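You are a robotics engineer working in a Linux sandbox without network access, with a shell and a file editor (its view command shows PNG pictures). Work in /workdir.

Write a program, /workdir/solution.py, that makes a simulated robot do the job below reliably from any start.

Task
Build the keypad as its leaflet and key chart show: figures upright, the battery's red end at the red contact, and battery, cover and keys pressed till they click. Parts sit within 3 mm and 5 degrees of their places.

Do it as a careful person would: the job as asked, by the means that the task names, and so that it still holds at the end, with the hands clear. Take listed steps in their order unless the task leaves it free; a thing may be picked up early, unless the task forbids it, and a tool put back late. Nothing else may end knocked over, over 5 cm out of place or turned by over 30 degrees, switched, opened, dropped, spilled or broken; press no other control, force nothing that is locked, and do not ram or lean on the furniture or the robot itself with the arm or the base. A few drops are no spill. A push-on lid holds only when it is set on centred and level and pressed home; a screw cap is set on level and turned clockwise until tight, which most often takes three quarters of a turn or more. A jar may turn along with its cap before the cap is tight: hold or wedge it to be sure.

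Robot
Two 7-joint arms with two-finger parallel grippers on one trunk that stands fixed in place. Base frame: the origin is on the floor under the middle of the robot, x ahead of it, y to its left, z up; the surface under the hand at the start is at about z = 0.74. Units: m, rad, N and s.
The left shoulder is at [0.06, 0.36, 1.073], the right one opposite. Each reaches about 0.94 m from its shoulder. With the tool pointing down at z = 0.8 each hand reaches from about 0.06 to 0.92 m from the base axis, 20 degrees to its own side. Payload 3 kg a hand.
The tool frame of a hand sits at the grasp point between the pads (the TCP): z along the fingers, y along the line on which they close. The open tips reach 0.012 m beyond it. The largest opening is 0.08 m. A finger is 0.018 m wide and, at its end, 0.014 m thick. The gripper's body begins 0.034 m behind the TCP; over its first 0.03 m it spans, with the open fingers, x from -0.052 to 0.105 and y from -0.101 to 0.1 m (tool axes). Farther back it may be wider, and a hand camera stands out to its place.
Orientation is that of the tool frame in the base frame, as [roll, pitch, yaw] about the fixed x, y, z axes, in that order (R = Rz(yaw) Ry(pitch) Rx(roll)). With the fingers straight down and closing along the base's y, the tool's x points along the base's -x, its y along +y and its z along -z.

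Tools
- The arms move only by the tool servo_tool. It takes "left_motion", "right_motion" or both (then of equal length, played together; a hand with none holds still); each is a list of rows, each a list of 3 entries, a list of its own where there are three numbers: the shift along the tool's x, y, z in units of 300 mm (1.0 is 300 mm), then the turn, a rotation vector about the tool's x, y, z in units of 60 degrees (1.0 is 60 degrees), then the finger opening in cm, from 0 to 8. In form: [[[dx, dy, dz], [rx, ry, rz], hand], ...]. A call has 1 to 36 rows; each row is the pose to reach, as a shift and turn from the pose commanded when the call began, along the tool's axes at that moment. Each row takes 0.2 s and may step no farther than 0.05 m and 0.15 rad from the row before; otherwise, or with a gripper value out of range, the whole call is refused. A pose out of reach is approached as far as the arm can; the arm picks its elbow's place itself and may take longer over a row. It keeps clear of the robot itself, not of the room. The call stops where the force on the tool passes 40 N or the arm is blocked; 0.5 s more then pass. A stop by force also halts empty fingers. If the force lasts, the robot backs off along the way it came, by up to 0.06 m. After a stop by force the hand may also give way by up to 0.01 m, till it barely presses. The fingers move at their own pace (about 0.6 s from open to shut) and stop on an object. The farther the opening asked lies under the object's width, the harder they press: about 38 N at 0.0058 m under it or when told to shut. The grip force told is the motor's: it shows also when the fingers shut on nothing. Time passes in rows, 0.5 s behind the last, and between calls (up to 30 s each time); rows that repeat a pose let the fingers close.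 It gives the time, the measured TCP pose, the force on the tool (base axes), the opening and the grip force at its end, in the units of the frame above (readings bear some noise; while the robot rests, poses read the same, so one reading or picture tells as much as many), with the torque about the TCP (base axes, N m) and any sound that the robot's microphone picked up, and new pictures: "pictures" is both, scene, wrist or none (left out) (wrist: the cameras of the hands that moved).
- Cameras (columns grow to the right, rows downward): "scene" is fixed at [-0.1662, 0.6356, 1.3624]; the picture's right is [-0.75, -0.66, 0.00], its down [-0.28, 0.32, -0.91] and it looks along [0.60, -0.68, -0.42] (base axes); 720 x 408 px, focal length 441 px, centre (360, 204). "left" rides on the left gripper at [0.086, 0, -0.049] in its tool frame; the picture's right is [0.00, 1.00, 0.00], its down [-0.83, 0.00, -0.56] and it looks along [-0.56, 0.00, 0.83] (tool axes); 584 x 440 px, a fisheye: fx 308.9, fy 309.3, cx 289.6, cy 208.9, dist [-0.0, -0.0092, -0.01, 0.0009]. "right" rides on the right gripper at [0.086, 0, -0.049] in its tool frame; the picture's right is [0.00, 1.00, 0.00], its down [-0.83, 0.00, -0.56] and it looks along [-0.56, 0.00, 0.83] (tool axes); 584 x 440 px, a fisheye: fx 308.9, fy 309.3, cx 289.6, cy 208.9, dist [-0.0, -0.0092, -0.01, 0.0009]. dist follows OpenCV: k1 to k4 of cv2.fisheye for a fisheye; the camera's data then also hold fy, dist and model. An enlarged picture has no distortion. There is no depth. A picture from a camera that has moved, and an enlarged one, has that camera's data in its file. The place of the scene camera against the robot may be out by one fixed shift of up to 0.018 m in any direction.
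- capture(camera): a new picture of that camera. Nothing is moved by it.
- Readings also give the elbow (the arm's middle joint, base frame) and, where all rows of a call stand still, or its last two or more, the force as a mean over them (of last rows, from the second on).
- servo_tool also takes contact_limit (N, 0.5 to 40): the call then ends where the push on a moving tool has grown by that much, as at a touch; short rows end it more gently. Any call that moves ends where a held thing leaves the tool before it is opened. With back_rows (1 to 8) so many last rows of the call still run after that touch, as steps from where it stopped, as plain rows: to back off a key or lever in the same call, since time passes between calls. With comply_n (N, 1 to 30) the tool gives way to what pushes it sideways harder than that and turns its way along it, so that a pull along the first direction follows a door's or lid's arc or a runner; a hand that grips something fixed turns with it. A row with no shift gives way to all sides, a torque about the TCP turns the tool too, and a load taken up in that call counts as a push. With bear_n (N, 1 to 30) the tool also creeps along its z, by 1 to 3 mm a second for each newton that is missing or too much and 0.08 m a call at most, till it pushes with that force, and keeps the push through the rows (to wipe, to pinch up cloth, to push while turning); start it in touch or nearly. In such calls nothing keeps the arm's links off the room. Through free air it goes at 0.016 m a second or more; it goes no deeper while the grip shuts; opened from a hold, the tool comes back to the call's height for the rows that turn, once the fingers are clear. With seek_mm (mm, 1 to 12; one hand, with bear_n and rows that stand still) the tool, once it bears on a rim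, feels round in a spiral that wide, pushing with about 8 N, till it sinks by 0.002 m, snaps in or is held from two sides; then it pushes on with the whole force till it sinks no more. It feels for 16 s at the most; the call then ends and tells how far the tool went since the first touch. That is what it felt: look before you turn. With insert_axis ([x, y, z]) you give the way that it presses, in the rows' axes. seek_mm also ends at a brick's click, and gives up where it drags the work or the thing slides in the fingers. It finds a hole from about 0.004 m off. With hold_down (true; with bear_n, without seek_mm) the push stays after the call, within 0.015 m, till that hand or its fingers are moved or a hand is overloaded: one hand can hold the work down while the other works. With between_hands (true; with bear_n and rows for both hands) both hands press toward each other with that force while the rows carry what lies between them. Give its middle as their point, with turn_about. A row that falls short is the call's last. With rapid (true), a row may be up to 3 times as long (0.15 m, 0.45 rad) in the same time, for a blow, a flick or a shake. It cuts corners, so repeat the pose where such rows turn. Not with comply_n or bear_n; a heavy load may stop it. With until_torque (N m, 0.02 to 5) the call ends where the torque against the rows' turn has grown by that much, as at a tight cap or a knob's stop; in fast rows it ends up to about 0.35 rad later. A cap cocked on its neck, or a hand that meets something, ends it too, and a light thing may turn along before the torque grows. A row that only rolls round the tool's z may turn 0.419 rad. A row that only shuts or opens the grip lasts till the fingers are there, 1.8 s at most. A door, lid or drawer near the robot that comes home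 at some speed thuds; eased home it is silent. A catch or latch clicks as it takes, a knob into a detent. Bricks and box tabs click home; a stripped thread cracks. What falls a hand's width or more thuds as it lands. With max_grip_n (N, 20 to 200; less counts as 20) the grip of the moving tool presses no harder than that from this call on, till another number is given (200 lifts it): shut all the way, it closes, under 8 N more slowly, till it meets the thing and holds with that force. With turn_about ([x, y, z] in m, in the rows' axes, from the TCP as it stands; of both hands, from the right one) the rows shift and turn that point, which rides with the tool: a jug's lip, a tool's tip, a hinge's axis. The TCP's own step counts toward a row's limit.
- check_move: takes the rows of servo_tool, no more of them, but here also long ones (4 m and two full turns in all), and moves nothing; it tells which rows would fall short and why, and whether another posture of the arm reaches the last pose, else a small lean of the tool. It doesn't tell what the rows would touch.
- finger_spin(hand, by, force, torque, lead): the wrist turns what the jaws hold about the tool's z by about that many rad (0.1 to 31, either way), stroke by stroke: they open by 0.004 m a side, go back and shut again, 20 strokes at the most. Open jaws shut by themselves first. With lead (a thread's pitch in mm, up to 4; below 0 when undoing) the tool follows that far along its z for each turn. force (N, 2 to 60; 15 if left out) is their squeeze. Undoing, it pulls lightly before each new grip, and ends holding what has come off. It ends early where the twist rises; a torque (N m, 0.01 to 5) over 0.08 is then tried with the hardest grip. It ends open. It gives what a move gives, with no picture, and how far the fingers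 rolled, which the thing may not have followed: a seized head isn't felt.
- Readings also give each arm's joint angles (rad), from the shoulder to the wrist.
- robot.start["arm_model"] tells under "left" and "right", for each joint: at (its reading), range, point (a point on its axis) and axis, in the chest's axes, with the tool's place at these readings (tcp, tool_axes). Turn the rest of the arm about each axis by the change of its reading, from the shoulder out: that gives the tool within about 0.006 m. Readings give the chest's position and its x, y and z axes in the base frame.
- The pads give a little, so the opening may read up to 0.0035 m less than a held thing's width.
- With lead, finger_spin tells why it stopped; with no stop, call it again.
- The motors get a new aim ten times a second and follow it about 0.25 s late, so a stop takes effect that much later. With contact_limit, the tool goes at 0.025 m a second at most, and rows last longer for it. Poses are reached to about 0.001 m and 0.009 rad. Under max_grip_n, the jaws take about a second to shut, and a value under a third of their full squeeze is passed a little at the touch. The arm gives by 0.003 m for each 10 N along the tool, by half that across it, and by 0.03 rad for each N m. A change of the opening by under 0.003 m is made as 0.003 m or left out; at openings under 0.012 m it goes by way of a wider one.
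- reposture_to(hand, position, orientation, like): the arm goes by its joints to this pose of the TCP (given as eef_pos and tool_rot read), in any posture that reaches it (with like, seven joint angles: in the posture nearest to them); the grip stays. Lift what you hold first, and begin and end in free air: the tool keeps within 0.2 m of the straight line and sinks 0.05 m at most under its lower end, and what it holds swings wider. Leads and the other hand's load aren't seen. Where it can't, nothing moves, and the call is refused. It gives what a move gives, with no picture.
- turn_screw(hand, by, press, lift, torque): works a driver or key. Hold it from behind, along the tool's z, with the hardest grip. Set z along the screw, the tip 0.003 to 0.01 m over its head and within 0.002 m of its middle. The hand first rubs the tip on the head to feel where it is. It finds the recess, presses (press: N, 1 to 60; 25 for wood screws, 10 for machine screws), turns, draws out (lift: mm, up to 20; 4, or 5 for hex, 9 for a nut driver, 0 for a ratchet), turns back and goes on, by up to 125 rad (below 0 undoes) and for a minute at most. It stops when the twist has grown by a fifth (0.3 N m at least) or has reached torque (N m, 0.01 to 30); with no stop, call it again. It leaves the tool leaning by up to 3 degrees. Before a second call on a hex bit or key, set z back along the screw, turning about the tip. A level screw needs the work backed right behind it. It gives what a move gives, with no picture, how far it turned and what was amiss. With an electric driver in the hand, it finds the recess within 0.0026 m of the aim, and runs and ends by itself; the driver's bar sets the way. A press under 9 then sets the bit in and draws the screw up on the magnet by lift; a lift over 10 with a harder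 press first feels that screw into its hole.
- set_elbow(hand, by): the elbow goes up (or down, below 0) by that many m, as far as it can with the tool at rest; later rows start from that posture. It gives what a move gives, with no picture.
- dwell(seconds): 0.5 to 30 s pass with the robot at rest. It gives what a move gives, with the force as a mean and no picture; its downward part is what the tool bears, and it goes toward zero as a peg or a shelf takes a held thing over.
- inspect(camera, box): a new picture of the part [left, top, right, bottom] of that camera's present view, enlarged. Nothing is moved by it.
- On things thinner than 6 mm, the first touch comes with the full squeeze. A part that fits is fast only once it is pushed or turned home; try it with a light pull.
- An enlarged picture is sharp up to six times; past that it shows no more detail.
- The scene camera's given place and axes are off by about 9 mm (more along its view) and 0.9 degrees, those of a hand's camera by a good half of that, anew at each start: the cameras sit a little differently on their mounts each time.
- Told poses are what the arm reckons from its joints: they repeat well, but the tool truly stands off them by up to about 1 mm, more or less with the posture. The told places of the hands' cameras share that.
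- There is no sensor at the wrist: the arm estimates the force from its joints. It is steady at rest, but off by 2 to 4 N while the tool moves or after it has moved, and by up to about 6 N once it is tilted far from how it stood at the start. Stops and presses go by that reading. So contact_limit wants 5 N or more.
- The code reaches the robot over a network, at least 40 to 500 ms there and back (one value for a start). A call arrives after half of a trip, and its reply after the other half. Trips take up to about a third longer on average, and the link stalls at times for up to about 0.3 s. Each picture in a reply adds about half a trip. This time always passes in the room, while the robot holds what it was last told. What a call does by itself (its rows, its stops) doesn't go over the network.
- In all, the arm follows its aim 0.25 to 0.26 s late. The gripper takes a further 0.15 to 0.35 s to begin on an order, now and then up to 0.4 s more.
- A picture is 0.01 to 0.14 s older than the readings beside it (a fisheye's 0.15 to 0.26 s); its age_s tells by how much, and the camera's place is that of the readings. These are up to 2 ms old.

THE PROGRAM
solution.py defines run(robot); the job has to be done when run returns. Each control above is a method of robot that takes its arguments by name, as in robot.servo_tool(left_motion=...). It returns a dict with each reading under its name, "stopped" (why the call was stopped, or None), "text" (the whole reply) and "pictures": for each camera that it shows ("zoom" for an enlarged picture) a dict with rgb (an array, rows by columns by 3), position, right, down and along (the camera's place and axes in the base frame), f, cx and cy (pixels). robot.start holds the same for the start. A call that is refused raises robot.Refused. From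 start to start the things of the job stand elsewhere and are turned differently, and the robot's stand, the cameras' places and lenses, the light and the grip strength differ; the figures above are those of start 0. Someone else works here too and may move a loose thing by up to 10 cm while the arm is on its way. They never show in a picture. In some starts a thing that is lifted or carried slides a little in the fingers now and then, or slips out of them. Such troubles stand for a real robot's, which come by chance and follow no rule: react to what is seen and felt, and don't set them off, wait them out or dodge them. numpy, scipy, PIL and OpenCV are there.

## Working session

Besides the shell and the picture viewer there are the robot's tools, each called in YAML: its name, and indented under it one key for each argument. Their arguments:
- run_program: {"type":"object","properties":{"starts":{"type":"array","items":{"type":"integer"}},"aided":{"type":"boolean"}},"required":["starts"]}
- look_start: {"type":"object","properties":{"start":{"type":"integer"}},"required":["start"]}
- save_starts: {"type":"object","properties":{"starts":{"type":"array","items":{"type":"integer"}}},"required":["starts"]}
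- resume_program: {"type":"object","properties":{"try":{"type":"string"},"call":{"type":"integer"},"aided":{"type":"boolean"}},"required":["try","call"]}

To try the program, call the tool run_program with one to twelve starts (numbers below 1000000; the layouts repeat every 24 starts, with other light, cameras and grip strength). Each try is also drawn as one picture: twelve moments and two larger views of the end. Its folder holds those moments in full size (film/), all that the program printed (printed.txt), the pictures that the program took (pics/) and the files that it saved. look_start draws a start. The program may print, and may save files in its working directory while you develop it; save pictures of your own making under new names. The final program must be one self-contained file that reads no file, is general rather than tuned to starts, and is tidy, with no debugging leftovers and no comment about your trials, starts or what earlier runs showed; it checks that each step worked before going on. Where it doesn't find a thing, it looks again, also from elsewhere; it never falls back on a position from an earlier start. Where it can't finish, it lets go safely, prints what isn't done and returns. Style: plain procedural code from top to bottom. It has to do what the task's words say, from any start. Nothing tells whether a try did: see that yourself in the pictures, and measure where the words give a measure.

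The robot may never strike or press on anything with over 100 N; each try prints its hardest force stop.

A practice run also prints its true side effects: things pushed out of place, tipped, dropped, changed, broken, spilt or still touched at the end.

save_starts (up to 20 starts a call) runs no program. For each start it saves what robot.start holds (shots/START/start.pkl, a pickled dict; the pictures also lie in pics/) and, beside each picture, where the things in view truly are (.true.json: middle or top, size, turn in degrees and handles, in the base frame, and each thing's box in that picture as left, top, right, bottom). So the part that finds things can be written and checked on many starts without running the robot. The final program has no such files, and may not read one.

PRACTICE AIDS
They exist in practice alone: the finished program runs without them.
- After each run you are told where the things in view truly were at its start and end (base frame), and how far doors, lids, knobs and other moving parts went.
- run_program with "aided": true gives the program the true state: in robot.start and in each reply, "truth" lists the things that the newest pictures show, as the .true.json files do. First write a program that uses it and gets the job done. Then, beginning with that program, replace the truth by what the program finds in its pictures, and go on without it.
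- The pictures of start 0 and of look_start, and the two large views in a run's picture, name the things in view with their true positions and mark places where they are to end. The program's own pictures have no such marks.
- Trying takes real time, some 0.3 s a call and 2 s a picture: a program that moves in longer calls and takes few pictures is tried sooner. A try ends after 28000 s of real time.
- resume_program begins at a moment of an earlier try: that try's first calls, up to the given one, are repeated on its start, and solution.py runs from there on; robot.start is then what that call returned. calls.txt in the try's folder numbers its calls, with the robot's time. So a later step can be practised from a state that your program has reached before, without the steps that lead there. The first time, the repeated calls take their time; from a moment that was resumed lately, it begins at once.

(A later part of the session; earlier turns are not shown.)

```bash
cd /workdir; cat src/p2*.py src/p3*.py
```

```text
# ------------------------------------------------------------------------------ what is known now

HANDS = ('left', 'right')
SIDE = dict(left=1, right=-1)
OTHER = dict(left='right', right='left')
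MAP = (300, -750, 1000, 1500)   # the plan of the bench: its corner (x, y) and its size
TALLEST = 55                    # no loose thing stands higher over the mat, so only lower moves need to feel their way

link = {}       # the robot, its newest readings and the state of the work
jaws = {}       # the opening that each hand was told
mount = {}      # each hand camera's pose in its tool frame
tint = {}       # the mat's colour as each hand camera shows it
bench = {}      # the mat's height and outline, and what stands on and around it
where = {}      # the pose of every part that lies somewhere
held = {}       # for a hand that carries a part: its name and the tool's pose in its frame
built = []      # the parts that are home
clicked = set()  # the parts that were heard to click


class Trouble(Exception):
    """A step did not go as planned."""


def call(control, **arguments):
    try:
        reply = getattr(link['robot'], control)(**arguments)
    except link['robot'].Refused as refusal:
        raise Trouble(f'{control} was refused: {refusal}') from refusal
    if any(line.startswith('heard') and ('snap' in line or 'click' in line) for line in reply['text'].splitlines()):
        clicked.add(link['fitting'])
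    if 'left_eef_pos' in reply:
        link['readings'] = reply
    return reply


def tool(hand):
    pose = shift(*1000 * np.array(link['readings'][hand + '_eef_pos']))
    pose[:3, :3] = Rotation.from_euler('xyz', link['readings'][hand + '_tool_rot']).as_matrix()
    return pose


def opening(hand):
    return 1000 * link['readings'][hand + '_opening']


def elbow(hand):
    return 1000 * np.array(link['readings'][hand + '_elbow'])


def forearm(hand):
    """A pose and a box that hold the forearm, with the room that the other arm must leave it."""
    wrist = carry(tool(hand), (0, 0, -207))
    way = elbow(hand) - wrist
    pose = shift(*wrist) @ turn(z=np.arctan2(way[1], way[0])) @ turn(y=-np.arcsin(unit(way)[2]))
    return pose, [(-40, norm(way), -85, 85, -70, 70)]


def lying():
    """The poses of all parts, those in a hand included."""
    return {**where, **{name: tool(hand) @ inv(grip) for hand, (name, grip) in held.items()}}


def seat(name):
    base, pose = SEATS[name]
    return where[base] @ pose


def on_seat(name, height):
    """Whether a part lies square over its seat, no higher than this."""
    points = corners(SHAPES[kind(name)]['bounds']) * (1, 1, 0)
    off = carry(where[name], points) - carry(seat(name), points)
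    return norm(off[:, :2], axis=1).max() < 2.5 and off[:, 2].max() < height


def fallen(name, pose):
    """The pose in which a part comes to rest on the mat when it is let go like this, and the angle that it tips by."""
    axis = abs(pose[2, :3]).argmax() if kind(name) == 'key' else 2
    up = pose[:3, axis] * (np.sign(pose[2, axis]) if kind(name) == 'key' else 1)
    angle = np.arccos(np.clip(up[2], -1, 1))
    pose = nudged(pose, np.r_[0, 0, 0, angle * unit(np.cross(up, (0, 0, 1)))])
    return shift(z=bench['level'] - bottom(name, pose)) @ pose, angle


def note_pose(name, pose):
    """Keeps a part's new pose; what is built moves with the case and the cover."""
    if name in built and name in where and name != 'board':
        step = pose @ inv(where[name])
        where.update({member: step @ where[member] for member in built})
    where[name] = pose


# ----------------------------------------------------------------------------------- moving a hand

def reaching(hand, pose):
    """The way from the shoulder to the wrist, and the arm's stretch."""
    wrist = pose[:3, 3] - 207 * pose[:3, 2] - link['chest'] - (60, 360 * SIDE[hand], 0)
    along = wrist @ pose[:3, 2]
    return wrist, np.hypot(along, norm(wrist - along * pose[:3, 2]) - 88)


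def yaw_of(hand, pose):
    """The tool's yaw, counted within the wrist's range, and how far that is from mid-range."""
    wrist = reaching(hand, pose)[0]
    middle = np.arctan2(wrist[1], wrist[0]) - SIDE[hand] * PI / 4
    twist = wrap(np.arctan2(-pose[1, 0] - pose[0, 1], pose[1, 1] - pose[0, 0]) - middle)
    return middle + twist, twist


def strain(hand, pose):
    """The cost of holding a pose with the elbow up; infinite where the arm cannot."""
    wrist, stretch = reaching(hand, pose)
    if stretch > 716:
        return np.inf
    pitch = np.arctan2(-wrist[2], norm(wrist[:2]) - 88) + np.arccos((stretch + 47500 / stretch) / 786) + 0.21
    ahead = unit(wrist[:2])
    sideways = ahead[0] * pose[1, 2] - ahead[1] * pose[0, 2]
    bend = np.arctan2(-pose[2, 2], ahead @ pose[:2, 2]) - pitch
    twist = abs(yaw_of(hand, pose)[1]) + 0.5 * abs(sideways)
    if twist > 2.8:
        return np.inf
    return max(0, stretch - 695) / 40 + max(0, twist - 2.2) + max(0, 0.4 - bend) * (1 + 4 * abs(sideways))


def sweep(hand, poses, step):
    """Poses along straight lines through the given ones, the wrist turning within its range."""
    path = []
    for start, end in zip(poses, poses[1:]):
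        ends = []
        for pose in (start, end):
            yaw = yaw_of(hand, pose)[0]
            ends.append(np.r_[pose[:3, 3], turn_of(turn(z=-yaw) @ pose @ DOWN), yaw])
        change = ends[1] - ends[0]
        count = int(max(norm(change[:3]) / step, (norm(change[3:6]) + abs(change[6])) / 0.13)) + 1
        for k in range(1, count + 1):
            now = ends[0] + change * k / count
            path.append(shift(*now[:3]) @ turn(z=now[6]) @ turn(*now[3:6]) @ DOWN)
    return path


def move(hand, *poses, step=42, rest=0, **options):
    """Moves through the poses. Tells whether the hand got there."""
    path = sweep(hand, [tool(hand), *poses], step)
    path += path[-1:] * rest
    for first in range(0, len(path), 22):
        steps = [inv(tool(hand)) @ pose for pose in path[first:first + 22]]
        rows = [[(s[:3, 3] / 300).tolist(), (turn_of(s) * 3 / PI).tolist(), float(jaws[hand]) / 10] for s in steps]
        stopped = call('servo_tool', **{hand + '_motion': rows}, **options)['stopped']
        if hand in held and opening(hand) < 9:
            raise Trouble(f'{held.pop(hand)[0]} slipped out of the {hand} hand')
        if stopped or not near(tool(hand), path[first + len(rows) - 1], 6, 0.03):
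            return False
    return True


def feel(hand, pose, force=10, step=5):
    """A slow move that ends at a touch. Tells whether the hand got there untouched."""
    return move(hand, pose, step=step, contact_limit=force)


def settle(hand, pose):
    """Makes up for what a move has left over."""
    for _ in range(3):
        if not near(tool(hand), pose, 0.4, 0.008):
            move(hand, pose, step=8, rest=1)


def set_jaws(hand, width):
    jaws[hand] = width
    call('servo_tool', **{hand + '_motion': [[[0, 0, 0], [0, 0, 0], float(width) / 10]]}, max_grip_n=30)


def cells(points):
    """The rows and columns of points in the plan of the bench."""
    index = np.clip(np.rint(points[..., :2] - MAP[:2]).astype(int), 0, np.array(MAP[2:]) - 1)
    return index[..., 0], index[..., 1]


def disc(radius):
    return cv2.getStructuringElement(cv2.MORPH_ELLIPSE, (2 * int(radius) + 1,) * 2)


def relief(margin, parts, hands=(), low=np.inf):
    """The heights of the bench with these parts and hands, widened by the margin. Beside the mat it may be as deep as low."""
    heights = np.full(MAP[2:], min(bench['level'], low), np.float32)
    things = [bench['mat']] + bench['rests'] + [(pose, SHAPES[kind(name)]['boxes']) for name, pose in parts.items()]
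    things += [(tool(hand), hand_boxes(opening(hand))) for hand in hands] + [forearm(hand) for hand in hands]
    outlines = [carry(pose, corners(box)) for pose, boxes in things for box in boxes]
    for points in sorted(outlines, key=lambda points: points[:, 2].max()):
        cv2.fillConvexPoly(heights, cv2.convexHull(np.int32(np.c_[cells(points)[::-1]])), points[:, 2].max())
    return cv2.dilate(np.maximum(heights, bench['clutter']), disc(margin))


def airspace(hand, margin):
    """The heights above which this hand may move fast."""
    others = {name: pose for name, pose in lying().items() if hand not in held or name != held[hand][0]}
    return np.maximum(relief(margin, others, [OTHER[hand]]), bench['level'] + TALLEST)


def headroom(pose, points, heights):
    """How far the points could sink from this pose before they touch."""
    points = carry(pose, points)
    return (points[:, 2] - heights[cells(points)]).min()


def bulk(hand):
    """Points all over the hand and its load, in the tool frame."""
    if hand not in held:
        return np.vstack([hand_skin(opening(hand)), hand_skin(jaws[hand])])
    name, grip = held[hand]
    return np.vstack([hand_skin(opening(hand)), carry(inv(grip), SHAPES[kind(name)]['skin'])])


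def hover(hand, pose):
    """The pose raised into free air."""
    return shift(z=max(0, 10 - headroom(pose, bulk(hand), airspace(hand, 9)))) @ pose


def lift(hand):
    """Raises the hand straight up into free air."""
    for _ in range(4):
        goal = hover(hand, tool(hand))
        if near(tool(hand), goal, 4, 1):
            return
        move(hand, goal, step=12)
    raise Trouble(f'the {hand} hand could not rise')


def at_height(pose, z):
    return shift(z=max(0, z - pose[2, 3])) @ pose


def raise_elbow(hand):
    """Sets the elbow upright again, since it drifts sideways as the wrist turns to and fro."""
    across = unit(np.cross((0, 0, 1), reaching(hand, tool(hand))[0]))
    if abs((elbow(hand) - tool(hand)[:3, 3] + 207 * tool(hand)[:3, 2]) @ across) > 80:
        call('set_elbow', hand=hand, by=0.3)


def travel(hand, goal, slack=6):
    """Goes to a pose by the lowest clear way: straight, or up, across and down, if need be by way of the bench's front."""
    lift(hand)
    start, points, heights = tool(hand), bulk(hand), airspace(hand, 9)
    best, best_room = None, 0
    for detour, rise in product((False, True), (0, 10, 20, 40, 60, 90, 130, 180, 250)):
        level = min(start[2, 3], goal[2, 3]) + rise
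        way = [at_height(start, level), at_height(goal, level)]
        if detour:
            way[1:1] = [nudged(end, np.r_[600 - end[0, 3], 150 * SIDE[hand] - end[1, 3], 0, 0, 0, 0]) for end in way]
        path = sweep(hand, way, 12)
        if max(reaching(hand, pose)[1] for pose in path) > 720:
            continue
        room = min(headroom(pose, points, heights) for pose in way[:1] + path)
        if room > best_room:
            best, best_room = way, room
        if room > 5:
            break
    if best is None:
        raise Trouble(f'no clear way for the {hand} hand')
    move(hand, *best, goal, step=28 if hand in held else 42, rest=2)
    arrived = near(tool(hand), goal, slack, slack / 200)
    raise_elbow(hand)
    if not arrived:
        raise Trouble(f'the {hand} hand did not get where it was sent')


def park(hand):
    home = shift(430, 440 * SIDE[hand], 1060) @ DOWN
    if not near(tool(hand), home, 30, 4):
        travel(hand, home, 30)


# ---------------------------------------------------------------------------------------- seeing

# How far a fit may stray from its guess: in x, y and z, and in turn about them.
KNOWN = np.array([20, 20, 1.5, 0.02, 0.02, 0.5])
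LOOSE = np.array([20, 20, 8, 0.3, 0.3, 0.5])
SEATED = np.array([0.5, 0.5, 4, 0.01, 0.01, 0.03])
IN_HAND = np.array([0.3, 0.6, 0.5, 0.02, 0.03, 0.02])     # along the tool's axes

# The share of its edges that a fit must find, and the share that ends the search for a better one.
SURE = dict(case=0.5, board=0.45, battery=0.35, cover=0.45, key=0.5)
CLEAR = dict(case=0.82, board=0.7, battery=0.7, cover=0.66, key=0.8)


def camera(view):
    return view['tool'] @ mount[view['hand']]


def pixels(view, points):
    """Where points given in the camera's frame lie in the picture."""
    return view['f'] * points[..., :2] / np.maximum(points[..., 2:], 1) + view['centre']


def sample(image, places):
    places = places.astype(np.float32)
    return cv2.remap(image, places[..., 0], places[..., 1], cv2.INTER_LINEAR, borderMode=cv2.BORDER_REPLICATE)


def zoom(hand, points):
    """An enlarged picture of these points from the hand's camera."""
    lens = link['lens'][hand]
    seen = carry(inv(tool(hand) @ mount[hand]), points)
    places = lens['f'] * np.arctan2(norm(seen[:, :2], axis=1), seen[:, 2])[:, None] * unit(seen[:, :2])
    size = np.array(lens['rgb'].shape[1::-1]) - 1
    places = np.clip(places + (lens['cx'], lens['cy']), 0, size)
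    half = np.clip(np.ptp(places, axis=0).max(), 90, size.min() - 10) / 2
    middle = np.clip((places.min(axis=0) + places.max(axis=0)) / 2, half, size - half)
    picture = call('inspect', camera=hand, box=[int(v) for v in (*middle - half, *middle + half)])['pictures']['zoom']
    return dict(hand=hand, tool=tool(hand), opening=opening(hand), rgb=picture['rgb'], f=picture['f'], blurred={},
                centre=np.array([picture['cx'], picture['cy']]) - 0.5,
                hands=[(tool(h), hand_boxes(opening(h))[:-4 if h == hand else None]) for h in HANDS])


def blurred(view, level):
    if level not in view['blurred']:
        view['blurred'][level] = cv2.GaussianBlur(np.sqrt(view['rgb'] / np.float32(255)), (0, 0), 0.8 * 2 ** level)
    return view['blurred'][level]


def solids(things):
    """Pairs of a pose and its boxes, as arrays with a row for each box."""
    return (np.concatenate([np.tile(inv(pose), (len(boxes), 1, 1)) for pose, boxes in things]),
            np.concatenate([boxes for _, boxes in things]))


def blocked(points, eye, screens):
    """For each box and point, whether the box hides the point from the eye."""
    frames, boxes = screens
    start = points @ frames[:, :3, :3].transpose(0, 2, 1) + frames[:, None, :3, 3]
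    way = (frames[:, :3, :3] @ eye + frames[:, :3, 3])[:, None] - start + 1e-9
    first, second = (boxes[:, None, ::2] - start) / way, (boxes[:, None, 1::2] - start) / way
    enter, leave = np.minimum(first, second).max(axis=2), np.maximum(first, second).min(axis=2)
    return (leave > np.maximum(enter, 0)) & (enter < 1)


def screens_for(view, points, names):
    """The boxes of the hands and of the other parts that stand between the camera and these points."""
    others = [(pose, SHAPES[kind(name)]['cores'] + (name in KEYS) * np.array([-1, 1] * 3))
              for name, pose in lying().items() if name not in names]
    frames, boxes = solids(view['hands'] + others)
    matter = blocked(points, camera(view)[:3, 3], (frames, boxes)).any(axis=1)
    return frames[matter], boxes[matter]


def trace(view, form, pose, reach, screens=None):
    """Seeks the shape's visible edges in the picture, up to reach from where this pose puts them.

    Gives the edge points, for each the normal of the plane through the camera in which it was found, and its weight.
    """
    lens = camera(view)
    edges, eye = form['edges'], carry(inv(pose), lens[:3, 3])
    toward = unit(eye - edges[:, :3])
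    a, b = (toward * edges[:, 6:9]).sum(axis=1), (toward * edges[:, 9:12]).sum(axis=1)
    shows = (a * b < 0) | (np.minimum(a, b) > 0.15) & (edges[:, 13] > 0)
    edges, a, b = edges[shows], a[shows, None], b[shows, None]
    outward = np.where(a * b < 0, abs(b) * edges[:, 6:9] + abs(a) * edges[:, 9:12], edges[:, 6:9] + edges[:, 9:12])
    points = edges[:, :3] + edges[:, 12:13] * unit(outward)
    relative = inv(lens) @ pose
    seen = carry(relative, points)
    places = pixels(view, seen)
    shows = (seen[:, 2] > 20) & (places.min(axis=1) > 4) & (places < np.array(view['rgb'].shape[1::-1]) - 5).all(axis=1)
    shows &= ~blocked(points, eye, (np.eye(4)[None], form['cores'])).any(axis=0)
    if screens is not None:
        shows &= ~blocked(carry(pose, points), lens[:3, 3], screens).any(axis=0)
    if not shows.any():
        return np.zeros((0, 3)), np.zeros((0, 3)), np.zeros(0)
    points, seen, places = points[shows], seen[shows], places[shows]
    along = unit(pixels(view, seen + 0.1 * edges[shows, 3:6] @ relative[:3, :3].T) - places)
    across = along[:, ::-1] * (1, -1)
    pitch = max(0.4, reach * view['f'] / np.median(seen[:, 2]) / 8)
    steps = np.arange(-10, 11)
    line = places[:, None] + pitch * steps[:, None] * across[:, None]
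    image = blurred(view, int(np.clip(np.log2(pitch) + 0.5, 0, 3)))
    profile = sum(sample(image, line + k * max(1.5, pitch) * along[:, None]) for k in (-1, 0, 1)) / 3
    slope = norm(profile[:, 2:] - profile[:, :-2], axis=2) / min(1, pitch)
    peaks = slope[:, 1:-1] * (slope[:, 1:-1] >= np.maximum(slope[:, :-2], slope[:, 2:]))
    best = (peaks * np.exp(-(steps[2:-2] / 8) ** 2)).argmax(axis=1)
    before, top, after = (slope[np.arange(len(best)), best + k] for k in range(3))
    fine = np.clip(0.5 * (before - after) / np.minimum(before - 2 * top + after, -1e-9), -0.5, 0.5)
    found = places + (pitch * (steps[best + 2] + fine))[:, None] * across
    planes = unit(np.c_[across, -((found - view['centre']) * across).sum(axis=1) / view['f']])
    return points, planes, np.clip(peaks[np.arange(len(best)), best] / 0.045 - 0.15, 0, 1)


def pulls(view, pose, traced):
    """How far each traced point is off, and how that changes with a step of the part and of the camera."""
    points, planes, weights = traced
    lens = camera(view)
    seen, normals = carry(inv(lens) @ pose, points), planes @ lens[:3, :3].T
    by_part = np.c_[normals, np.cross(points @ pose[:3, :3].T, normals)]
    return (seen * planes).sum(axis=1), weights, by_part, -np.c_[planes, np.cross(seen, planes)]


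def correction(errors, weights, slopes, scale, stiffness, strayed):
    """One robust least-squares step, held back toward the first guess."""
    weighted = slopes.T * weights / (1 + (errors / scale) ** 2) / (2 * scale) ** 2
    return -np.linalg.solve(weighted @ slopes + stiffness, weighted @ errors + stiffness @ strayed)


def fit(views, form, guess, pose, reaches, stiffness, screens):
    """Draws the pose onto the edges in the views. Gives it with the share of its edges that were found there."""
    grain = max(0.22, 0.6 * min(norm(camera(view)[:3, 3] - guess[:3, 3]) / view['f'] for view in views))
    for reach in reaches:
        traced = [trace(view, form, pose, reach * grain, screen) for view, screen in zip(views, screens)]
        for share in (0.5, 0.25, 0.2):
            rows = [pulls(view, pose, edges) for view, edges in zip(views, traced)]
            errors, weights, slopes, _ = (np.concatenate(column) for column in zip(*rows))
            step = correction(errors, weights, slopes, share * reach * grain, stiffness, offset(guess, pose))
            pose, errors = nudged(pose, step), errors + slopes @ step
    return pose, (weights * np.exp(-(errors / (grain * max(1, reach / 4))) ** 2)).sum() / max(len(errors), 20)


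def best_fit(views, form, guesses, slack, names, axes=np.eye(4), reach=20):
    """The best pose of a shape from several guesses. The slack is given along the axes; names are the parts it stands for."""
    frame = np.kron(np.eye(2), axes[:3, :3])
    stiffness = frame @ np.diag(slack ** -2.0) @ frame.T
    around = carry(guesses[0], np.vstack([form['skin'][::3], 1.5 * form['skin'][::3]]))
    screens = [screens_for(view, around, names) for view in views]
    rough = [(*fit(views, form, guess, guess, (reach, reach * 0.6, min(reach, 7)), stiffness, screens), guess) for guess in guesses]
    rough.sort(key=lambda result: -result[1])
    fine = [fit(views, form, guess, pose, (5, 4, 3, 3), stiffness, screens) for pose, _, guess in rough[:4]]
    return max(fine, key=lambda result: result[1])


def scattered(pose, spread, yaws=(0,), rings=1):
    """Guesses around a pose, the pose itself first."""
    steps = spread * np.array(sorted(range(-rings, rings + 1), key=abs))
    return [nudged(pose, np.array([x, y, 0, 0, 0, yaw])) for yaw, x, y in product(yaws, steps, steps)]


def with_riders(name):
    """The shape of a part together with the small parts that are home on it, and the names of them all."""
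    riders = [rider for rider in built if rider not in BIG and SEATS[rider][0] == name]
    form = dict(SHAPES[kind(name)])
    for rider in riders:
        place, other = SEATS[rider][1][:3, 3], SHAPES[kind(rider)]
        form['edges'] = np.vstack([form['edges'], other['edges'][::2] + np.r_[place, np.zeros(11)]])
        form['cores'] = np.vstack([form['cores'], other['cores'] + np.repeat(place, 2)])
    return form, [name] + riders


def outline(name, margin=6):
    return carry(lying()[name], corners(SHAPES[kind(name)]['bounds'], margin))


def measure(view, name, slack, guesses=None):
    """Fits a lying part anew, seeking more widely if it is not clearly at the guesses. Tells whether it was there."""
    (form, names), fits = with_riders(name), []
    for starts, reach in ((guesses or [where[name]], 7), (guesses or scattered(where[name], 3), 18)):
        if not fits or fits[0][1] < CLEAR[kind(name)]:
            fits.append(best_fit([view], form, starts, slack, names, reach=reach))
    pose, score = max(fits, key=lambda result: result[1])
    if score > SURE[kind(name)]:
        note_pose(name, pose)
    return score > SURE[kind(name)]


def viewpoints(hands, target, distance, yaw, lean, names):
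    """Hands and poses from which their cameras see the target, those nearest to this distance, yaw and lean first."""
    things = [(pose, SHAPES[kind(name)]['cores']) for name, pose in lying().items() if name not in names]
    screens = solids(things + [(tool(hand), hand_boxes(opening(hand))) for hand in held] + [bench['mat']])
    points, options = carry(shift(*target), corners((-9, 9, -9, 9, 2, 8))), []
    for hand in hands:
        wanted = yaw_of(hand, tool(hand))[0] if yaw is None else yaw
        change = 0.4 * (tool(hand)[0, 3] < tool(OTHER[hand])[0, 3])
        for swing, tip, back in product(np.arange(-12, 12) * PI / 12, (0, 0.2, -0.2, 0.4, -0.4), (1, 1.2, 1.45)):
            facing = turn(z=wanted + swing) @ turn(y=-lean - tip) @ DOWN
            pose = shift(*target - carry(facing @ mount[hand], back * distance * unit(np.array([0, -0.15, 1])))) @ facing
            cost = abs(swing) * (0.3 if yaw is None else 1) + 1.5 * (abs(tip) + back) + 2 * strain(hand, pose) + change
            if cost < np.inf and names:
                cost += 4 * blocked(points, (pose @ mount[hand])[:3, 3], screens).any(axis=0).mean()
            options.append((cost, hand, pose))
    return [(hand, pose) for cost, hand, pose in sorted(options, key=lambda option: option[0]) if cost < np.inf]


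def look_from(hands, target, distance, yaw=None, lean=0, names=()):
    """Takes one of the hands to a viewpoint onto the named parts, with the other out of the way. Tells which hand."""
    heights = np.maximum(relief(20, lying(), held), bench['level'] + TALLEST)
    for hand, pose in viewpoints(hands, target, distance, yaw, lean, names):
        if headroom(pose, hand_skin(80), heights) > 10:
            if OTHER[hand] not in held:
                park(OTHER[hand])
            travel(hand, pose, 50)
            return hand
    raise Trouble('no place to look from')


def calibrate(hand, name):
    """Finds how the hand's camera really sits, from views all round a part and from the fingers in them."""
    form, first, views, traced = SHAPES[name], mount[hand], [], []
    fingers = corners((-9, 9, -45, 45, -5, 12))
    for yaw, lean, width in ((0, 0.2, 80), (0.8, -0.3, 30), (0, -0.35, 55), (-0.9, 0.15, 80), (-2, -0.1, 20)):
        jaws[hand] = width
        look_from([hand], where[name][:3, 3], 215, SIDE[hand] * yaw, lean)
        view = zoom(hand, np.vstack([outline(name, 0), carry(tool(hand), fingers)]))
        guesses = scattered(where[name], 5, (0,) if views else (0, PI), 2)
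        pose, score = best_fit([view], form, guesses, LOOSE * (1, 1, 1, 0.1, 0.1, 1), [name], reach=16)
        if score < SURE[name]:
            raise Trouble(f'the {name} is not where it was seen')
        where[name] = where[name] if views else pose
        views.append(view)
        traced.append(trace(view, form, pose, 1, screens_for(view, carry(pose, form['skin']), [name])))
        for scale in (8, 4, 2, 1, 0.5, 0.3):
            adjust_mount(hand, name, first, views, traced, [], scale)
    for reach in (2.5, 1.5, 1, 0.8):
        tips = [trace(view, finger_shape(view['opening']), view['tool'], reach) for view in views]
        for _ in range(3):
            misfit = adjust_mount(hand, name, first, views, traced, tips, reach / 3)
    if misfit > 0.5:
        mount[hand] = first
        raise Trouble(f'the views of the {name} do not agree')
    link['calibrated'].append(hand)


def adjust_mount(hand, name, first, views, traced, tips, scale):
    """One joint step for the camera's mount and the part's pose. Gives the misfit of the worst view."""
    rows = [pulls(view, where[name], edges) for view, edges in zip(views, traced)]
    for view, edges in zip(views, tips):
        errors, weights, by_part, by_camera = pulls(view, view['tool'], edges)
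        rows.append((errors, 4 * weights, 0 * by_part, by_camera))
    errors, weights, by_part, by_camera = (np.concatenate(column) for column in zip(*rows))
    strayed = np.r_[np.zeros(6), offset(np.eye(4), inv(first) @ mount[hand])]
    stiffness = np.diag(np.array([50, 50, 50, 1, 1, 1, 2, 2, 2, 0.01, 0.01, 0.01]) ** -2.0)
    step = correction(errors, weights, np.c_[by_part, by_camera], scale, stiffness, strayed)
    where[name] = nudged(where[name], step[:6])
    mount[hand] = mount[hand] @ nudged(np.eye(4), step[6:])
    return max(np.median(abs(row[0])) for row in rows[:len(views)])
```

```bash
cd /workdir; cat src/p4*.py
```

```text
# ---------------------------------------------------------------------------- finding the parts

# Colours relative to the mat's: log green, log red over green, log blue over green.
COLOURS = dict(mat=(-0.1, 0, 0), board=(-0.15, -0.57, -0.35), slate=(-0.5, 0.23, 0.19), cream=(0.45, 0.3, 0),
               white=(0.45, 0.29, 0.095), pink=(0, 0.68, 0.16), mint=(0.4, -0.13, -0.06), red=(-0.55, 1.25, 0),
               tan=(0.1, 0.8, -0.55), blue=(-0.1, -0.35, 0.7))
CELL = 2
GRID = np.dstack(np.meshgrid(MAP[0] + np.arange(0, MAP[2], CELL), MAP[1] + np.arange(0, MAP[3], CELL), indexing='ij'))


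def tones(view):
    logs = np.log(cv2.GaussianBlur(view['rgb'].astype(np.float32), (0, 0), 1) + 2)
    return np.dstack([logs[..., 1], logs[..., 0] - logs[..., 1], logs[..., 2] - logs[..., 1]])


def coloured(view, *colours):
    """The pixels that are of one of these colours."""
    if 'colours' not in view:
        relative = (tones(view) - tint[view['hand']]).astype(np.float32)
        view['colours'] = np.argmin([norm((relative - tone) * (0.2, 1, 1), axis=2) for tone in COLOURS.values()], axis=0)
    return np.isin(view['colours'], [list(COLOURS).index(colour) for colour in colours])


def covered(view, things):
    """The pixels that these things take up."""
    mask, blend = np.zeros(view['rgb'].shape[:2], np.uint8), np.linspace(0, 0.5, 6)[:, None, None, None]
    for pose, boxes in things:
        for box in boxes:
            ends = carry(inv(camera(view)) @ pose, corners(box))
            points = (ends * blend + ends[:, None] * (1 - blend)).reshape(-1, 3)
            if points[:, 2].max() > 10:
                cv2.fillConvexPoly(mask, cv2.convexHull(np.int32(pixels(view, points[points[:, 2] > 10]))), 1)
    return cv2.dilate(mask, disc(3)) > 0


def flatten(view, image, z):
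    """An image of the view laid out on the plan at this height; zero where the view does not reach."""
    lens = np.float32(inv(camera(view)) @ shift(z=z))
    places = np.float32(pixels(view, np.float32(GRID) @ lens[:3, :2].T + lens[:3, 3]))
    return cv2.remap(np.float32(image), places, None, cv2.INTER_LINEAR)


def share(views, masks, z):
    """For each cell of the plan, the share of the views onto it in which it lies in the mask."""
    hits = sum(flatten(view, mask & view['open'], z) for view, mask in zip(views, masks))
    return hits / np.maximum(sum(flatten(view, view['open'], z) for view in views), 2)


def leave_out(views, names):
    """Marks in each view what neither the hands nor these parts take up."""
    for view in views:
        view['open'] = ~covered(view, view['hands'] + [(where[name], SHAPES[kind(name)]['boxes']) for name in names])


def survey(swing):
    """Wide views of the bench from both hands."""
    views = []
    for hand in HANDS:
        jaws[hand], target = 80, np.array([740, 200 * SIDE[hand], bench['level']])
        for yaw in (1.3, 0, -1.5, -2.8):
            look_from([hand], target, 420, (yaw + swing) * SIDE[hand])
            views.append(zoom(hand, carry(shift(*target), corners((-400, 400, -400, 400, 0, 0)))))
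        if hand not in tint:
            learn_camera(hand, views[-4:])
    return views


def learn_camera(hand, views):
    """A first measure of the camera's mount, from the fingers, and the mat's colour as this camera shows it."""
    guesses = [shift(*step) for step in product((0, -5, 5, -10, 10, -15, 15), repeat=3)]
    still = [dict(view, tool=np.eye(4), hands=[(shift(z=-500), np.zeros((1, 6)))]) for view in views]
    pose, _ = best_fit(still, finger_shape(views[0]['opening']), guesses, np.repeat([20, 0.002], 3), list(where))
    mount[hand] = inv(pose) @ mount[hand]
    middle = (abs(GRID - (720, 0)) < (150, 250)).all(axis=2)
    samples = np.vstack([flatten(view, tones(view), bench['level'])[middle] for view in views])
    samples = samples[samples[:, 0] > 2]
    tone = np.median(samples[samples[:, 1] < np.median(samples[:, 1])], axis=0)
    for _ in range(3):
        tone = np.median(samples[norm((samples - tone)[:, 1:], axis=1) < 0.08], axis=0)
    tint[hand] = tone


def rough_pose(views, name):
    """Where a big part is, as the best rectangle of its colours. Its ends may be mixed up."""
    weights, rests, face = dict(case=(dict(cream=1, white=1, board=0.65), [0], 20), board=(dict(board=1), [6], 2),
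                                cover=(dict(slate=1), [0, 30], 9))[name]
    if name == 'cover' and name in built:
        weights, rests = dict.fromkeys(('slate', 'cream', 'white', 'pink', 'mint'), 1), [30]
    around, best = 2 * CELL * np.dstack(np.mgrid[-30:31, -30:31]), (-np.inf, None)
    for rest in rests:
        plan = sum(weight * share(views, [coloured(view, colour) for view in views], bench['level'] + rest + face)
                   for colour, weight in weights.items())
        plan = cv2.resize(plan, None, fx=0.5, fy=0.5, interpolation=cv2.INTER_AREA)
        for yaw in np.arange(-18, 18) * PI / 36:
            outside = (abs(around @ turn(z=yaw)[:2, :2]) - SHAPES[name]['bounds'][1:4:2]).max(axis=2)
            inner, rim = outside < 0, (outside > 4) & (outside < 20)
            _, score, _, (j, i) = cv2.minMaxLoc(cv2.filter2D(plan, -1, inner / inner.sum() - rim / rim.sum()))
            if score > best[0]:
                best = score, shift(*GRID[2 * i, 2 * j] + 1, bench['level'] + rest) @ turn(z=yaw)
    return best[1]


def map_bench(views):
    """Outlines the mat, and gives heights to all that is not a known part: the leaning cards behind, the heaps beside."""
    level = bench['level']
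    leave_out(views, where)
    labels, _ = ndimage.label(share(views, [coloured(view, 'mat') for view in views], level) > 0.6)
    sizes = np.bincount(labels.ravel())
    middle, size, angle = cv2.minAreaRect(np.float32(GRID[(labels > 0) & (sizes[labels] > 1000)]))
    pose = shift(*middle, level) @ turn(z=np.radians(angle))
    bench['mat'] = pose, np.array([[-size[0] / 2, size[0] / 2, -size[1] / 2, size[1] / 2, -1, 0]])
    on_mat = (abs((GRID - middle) @ pose[:2, :2]) < np.array(size) / 2).all(axis=2)
    x, outside = GRID[..., 0], CELL * ndimage.distance_transform_edt(~on_mat)
    front, behind = x < x[on_mat].min(), x > x[on_mat].max() - 10
    other = np.where(on_mat, share(views, [~coloured(view, 'mat') for view in views], level + 1) - 0.1,
                     share(views, [~coloured(view, 'cream', 'mat') for view in views], level - 2)) * ~front
    wide = cv2.morphologyEx(np.uint8((other > 0.45) | behind), cv2.MORPH_OPEN, disc(32 / CELL))
    foot = np.percentile(x[wide.argmax(axis=0), 0][on_mat.any(axis=0)], 30)
    beside = (cv2.dilate(np.maximum.accumulate(wide), disc(25 / CELL)) > 0) & (outside > 9)
    depth = CELL * ndimage.distance_transform_edt(beside)
    heights = np.select([beside, ndimage.binary_opening(other > 0.7, np.ones((2, 2)))],
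                        [np.clip(35 + 0.8 * depth, 42, 110), 4], -level)
    heights = np.where(x > foot - 4, np.maximum(heights, np.minimum(10 + 1.8 * (x - foot), 300)), heights)
    bench['clutter'] = np.kron(level + heights, np.ones((CELL, CELL))).astype(np.float32)
    bench['zone'] = (heights < 10) & (outside < 120) & ~front


def blots(views, masks, z, zone, least):
    """The places in a zone of the plan where the masks show key-sized blots at this height, the clearest first."""
    plan = share(views, masks, z)
    plan = cv2.GaussianBlur(plan, (0, 0), 5 / CELL) - cv2.GaussianBlur(plan, (0, 0), 14 / CELL)
    tops = (plan > least) & (plan == cv2.dilate(plan, disc(8 / CELL))) & zone
    return [np.r_[place, z] for place in GRID[tops][np.argsort(-plan[tops])]]


def find_spots(views):
    """Where keys may lie, by their colours on the mat and by their shading beside it, and where the battery's red end may."""
    leave_out(views, [name for name in where if name in built or name in BIG])
    pose, box = bench['mat']
    masks, red = [], [coloured(view, 'red') for view in views]
    for view in views:
        shade, light = np.uint8(40 * tones(view)[..., 0]), coloured(view, 'cream', 'white')
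        beside = (cv2.erode(np.uint8(light), disc(3)) > 0) & ~covered(view, [(pose, box + (-2, 2, -2, 2, -9, 0))])
        marked = np.uint8(beside & (cv2.absdiff(shade, cv2.medianBlur(shade, 31)) > 3))
        masks.append(coloured(view, 'pink', 'mint') | light & covered(view, [(pose, box + (8, -8, 8, -8, 0, 0))])
                     | (cv2.morphologyEx(marked, cv2.MORPH_CLOSE, disc(5)) > 0))
    keys = blots(views, masks, bench['level'] + 7.4, bench['zone'], 0.12)
    reds = blots(views, red, bench['level'] + 7, bench['zone'], 0.1)
    keypad = (abs((GRID - where['case'][:2, 3]) @ where['case'][:2, :2]) < (86, 52)).all(axis=2)
    leave_out(views, [name for name in built if name in KEYS])
    if 'cover' in built:
        for colours, least in ((('cream', 'pink', 'mint'), 0.3), (('cream', 'white', 'pink', 'mint'), 0.45)):
            keys[:0] = blots(views, [coloured(view, *colours) for view in views], where['cover'][2, 3] + 22, keypad, least)
    elif 'board' in built:
        reds += blots(views, red, where['board'][2, 3] + 10, keypad, 0.1)
    return keys, reds


def read_figure(views, pose):
    """The figure on a key, the key's pose by it, and how well it matches."""
    x, y = 0.65 * np.mgrid[11.5:-12:-1, 11.5:-12:-1]
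    best = (0, None, pose)
    for view, flip in product(views, [np.eye(4), turn(x=PI), turn(y=PI), turn(z=PI)]):
        if unit(carry(inv(pose @ flip), camera(view)[:3, 3]))[2] < 0.3:
            continue
        places = pixels(view, carry(inv(camera(view)) @ pose @ flip, np.dstack([x, y, 7.37 + 0 * x])))
        face = sample(blurred(view, 1), places).mean(axis=2)
        ink = cv2.GaussianBlur(cv2.morphologyEx(face, cv2.MORPH_BLACKHAT, disc(3)), (0, 0), 0.6)
        for name, dots in FIGURES.items():
            figure = np.unpackbits(np.frombuffer(bytes.fromhex(dots), np.uint8)).reshape(24, 16)
            figure = cv2.GaussianBlur(np.pad(np.float32(figure), ((0, 0), (4, 4))), (0, 0), 0.7)
            match = unit(ink.ravel() - ink.mean()) @ unit(figure.ravel() - figure.mean())
            best = max(best, (match, name, pose @ flip), key=lambda option: option[0])
    return best[1:] if best[0] > 0.78 else (None, pose)


def close_view(spot, size, yaw, hands=HANDS):
    hand = look_from(hands, spot, 165, yaw, names=['?'])
    return zoom(hand, carry(shift(*spot), corners((-size, size, -size, size, 0, 0))))


def examine_key(spot):
    """Measures and reads a key near a spot: in one view if it stands upright on the mat, else from all round."""
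    form, yaws = SHAPES['key'], np.arange(8) * PI / 8
    views = [close_view(spot, 28, None)]
    pose, _ = best_fit(views, form, scattered(shift(*spot), 4, yaws), KNOWN, ['?'])
    pose, score = best_fit(views, form, [pose], LOOSE, ['?'], reach=7)
    name, pose = read_figure(views, pose)
    if name and score > 0.7 and pose[2, 2] > 0.995 and abs(pose[2, 3] - 7.4 - bench['level']) < 2:
        return name, pose
    sides = [np.eye(4), turn(x=PI / 2), turn(y=PI / 2)]
    guesses = [guess for side in sides for guess in scattered(shift(*spot) @ side, 6, yaws, 2)]
    pose, score = best_fit(views, form, guesses, LOOSE, ['?'])
    if score < 0.4:
        return None, None
    eye, yaw = camera(views[0])[:3, 3], yaw_of(views[0]['hand'], views[0]['tool'])[0]
    places = [eye + (pose[:3, 3] - eye) * (z - eye[2]) / (pose[2, 3] - eye[2]) for z in spot[2] + np.array([-7, -2, 3, 9])]
    attitudes = [turn(z=yaw) @ side for side in sides for yaw in yaws]
    attitudes += [turn(*vector) for vector in Rotation.random(120, random_state=0).as_rotvec()]
    for swing in (2.1, -2.1, 1, -1, 3.1):
        views.append(close_view(pose[:3, 3], 28, yaw + swing, [views[0]['hand']]))
        if len(views) > 2:
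            guesses = [shift(*place) @ attitude for place in places for attitude in attitudes] if len(views) < 4 else [pose]
            pose, score = best_fit(views, form, guesses, LOOSE, ['?'])
            name, pose = read_figure(views, pose)
            if name or score < 0.4:
                break
    if not name and pose[2, 2] > 0:
        pose = pose @ turn(x=PI)
    return (name, pose) if score > SURE['key'] else (None, None)


def levelled(pose):
    """The battery's pose, rolled so that its x is level."""
    across = unit(np.cross(pose[:3, 1], (0, 0, 1)))
    return np.vstack([np.c_[across, pose[:3, 1], np.cross(across, pose[:3, 1]), pose[:3, 3]], (0, 0, 0, 1)])


def red_end_shows(views, pose):
    """Whether the battery is red at the end where this pose has it red, and not at the other."""
    ends = np.dstack(np.broadcast_arrays(0, np.array([[-20, -16, -12], [12, 16, 20]]), 0))
    red = sum(sample(np.float32(coloured(view, 'red')), pixels(view, carry(inv(camera(view)) @ pose, ends))).mean(axis=1)
              for view in views)
    return red[0] - red[1] > 0.3


def examine_battery(spot):
    """Measures the battery from two sides of its red end."""
    views = [close_view(spot, 55, None)]
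    views.append(close_view(spot, 55, yaw_of(views[0]['hand'], views[0]['tool'])[0] + 1.4, [views[0]['hand']]))
    guesses = [shift(*spot) @ turn(z=yaw) @ shift(z=z) @ turn(x=tilt) @ shift(y=16)
               for yaw in np.arange(32) * PI / 16 for z, tilt in ((0, 0), (-8, 0), (-8, 0.2), (3, -0.2))]
    pose, score = best_fit(views, SHAPES['battery'], guesses, LOOSE, ['battery'])
    return levelled(pose) if score > SURE['battery'] and red_end_shows(views, pose) else None


def locate_big(name):
    """Measures a big part from close by, whichever way round it lies; from two sides if it does not lie flat."""
    hand = look_from(HANDS, where[name][:3, 3], 240, 0, names=list(where))
    views = [zoom(hand, outline(name, 15))]
    if measure(views[0], name, KNOWN if name == 'case' else LOOSE, scattered(where[name], 5, (0, PI), 2)):
        return
    if name != 'case' and name not in clicked:
        look_from([hand], where[name][:3, 3], 260, -1.6 * SIDE[hand], names=list(where))
        views.append(zoom(hand, outline(name, 25)))
        tilts = [(0, 0), (0, 0.2), (0, -0.2), (0.25, 0), (-0.25, 0)]
        guesses = [guess for z, tilt in product((0, 10, 20, 30, 38), tilts) for guess in
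                   scattered(nudged(where[name], np.r_[0, 0, bench['level'] + z - where[name][2, 3], 0, 0, 0]) @ turn(*tilt), 9, (0, PI))]
        where[name], score = best_fit(views, SHAPES[name], guesses, LOOSE, [name], reach=28)
        if score > SURE[name]:
            return
    raise Trouble(f'the {name} is not to be seen')


def find_big_parts(views):
    """Finds and measures the cover and, unless it lies over them, the case and the board."""
    names = []
    leave_out(views, [])
    for name in ('cover', 'case', 'board'):
        pose = rough_pose(views, name)
        if name not in where or not any(near(where[name], pose @ turn(z=yaw), 13, 0.15) for yaw in (0, PI)):
            note_pose(name, pose)
        names.append(name)
        if 'board' in built and norm(where['cover'][:2, 3] - where['case'][:2, 3]) < 70:
            break
    map_bench(views)
    for hand in HANDS:
        if hand not in link['calibrated']:
            calibrate(hand, max(('board', 'cover'), key=lambda name: SIDE[hand] * where[name][1, 3]))
    for name in names:
        if name == 'case':
            bench['level'] = bench['level'] if bench['rests'] else where['cover'][2, 3]
            note_pose(name, fallen(name, where[name])[0])
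        locate_big(name)
    bench['rests'] = bench['rests'] or [(where['board'], np.array([(-75, 75, -44, 44, -1, 0)]))]
    if 'board' in names and not on_seat('board', 3):
        del built[1:]


def take_stock(doubtful):
    """Looks over the whole bench and brings all poses up to date; the doubtful part is measured anew in any case."""
    link['surveys'] += 1
    views = survey(0.35 * ((link['surveys'] % 3) - 1))
    find_big_parts(views)
    map_bench(views)
    keys, reds = find_spots(views)
    for name in [name for name in where if name not in built and name not in BIG]:
        mark, spots = carry(where[name], (0, -16 * (name == 'battery'), 0)), reds if name == 'battery' else keys
        if name == doubtful or not any(norm(spot[:2] - mark[:2]) < 6 for spot in spots):
            del where[name]
    for spot in reds[:6]:
        if 'battery' not in where and (pose := examine_battery(spot)) is not None:
            where['battery'] = pose
    for spot in keys[:30]:
        known = [pose[:2, 3] for name, pose in where.items() if kind(name) == 'key']
        if len(known) < len(KEYS) and all(norm(spot[:2] - place[:2]) > 14 for place in known + reds[:1]):
            name, pose = examine_key(spot)
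            if pose is not None and all(norm(pose[:2, 3] - place) > 10 for place in known):
                where[name if name and name not in built else f'unread key at {spot}'] = pose
    bench['level'] = np.median([bottom(name, pose) for name, pose in where.items() if name not in built[1:]])
    map_bench(views)
```

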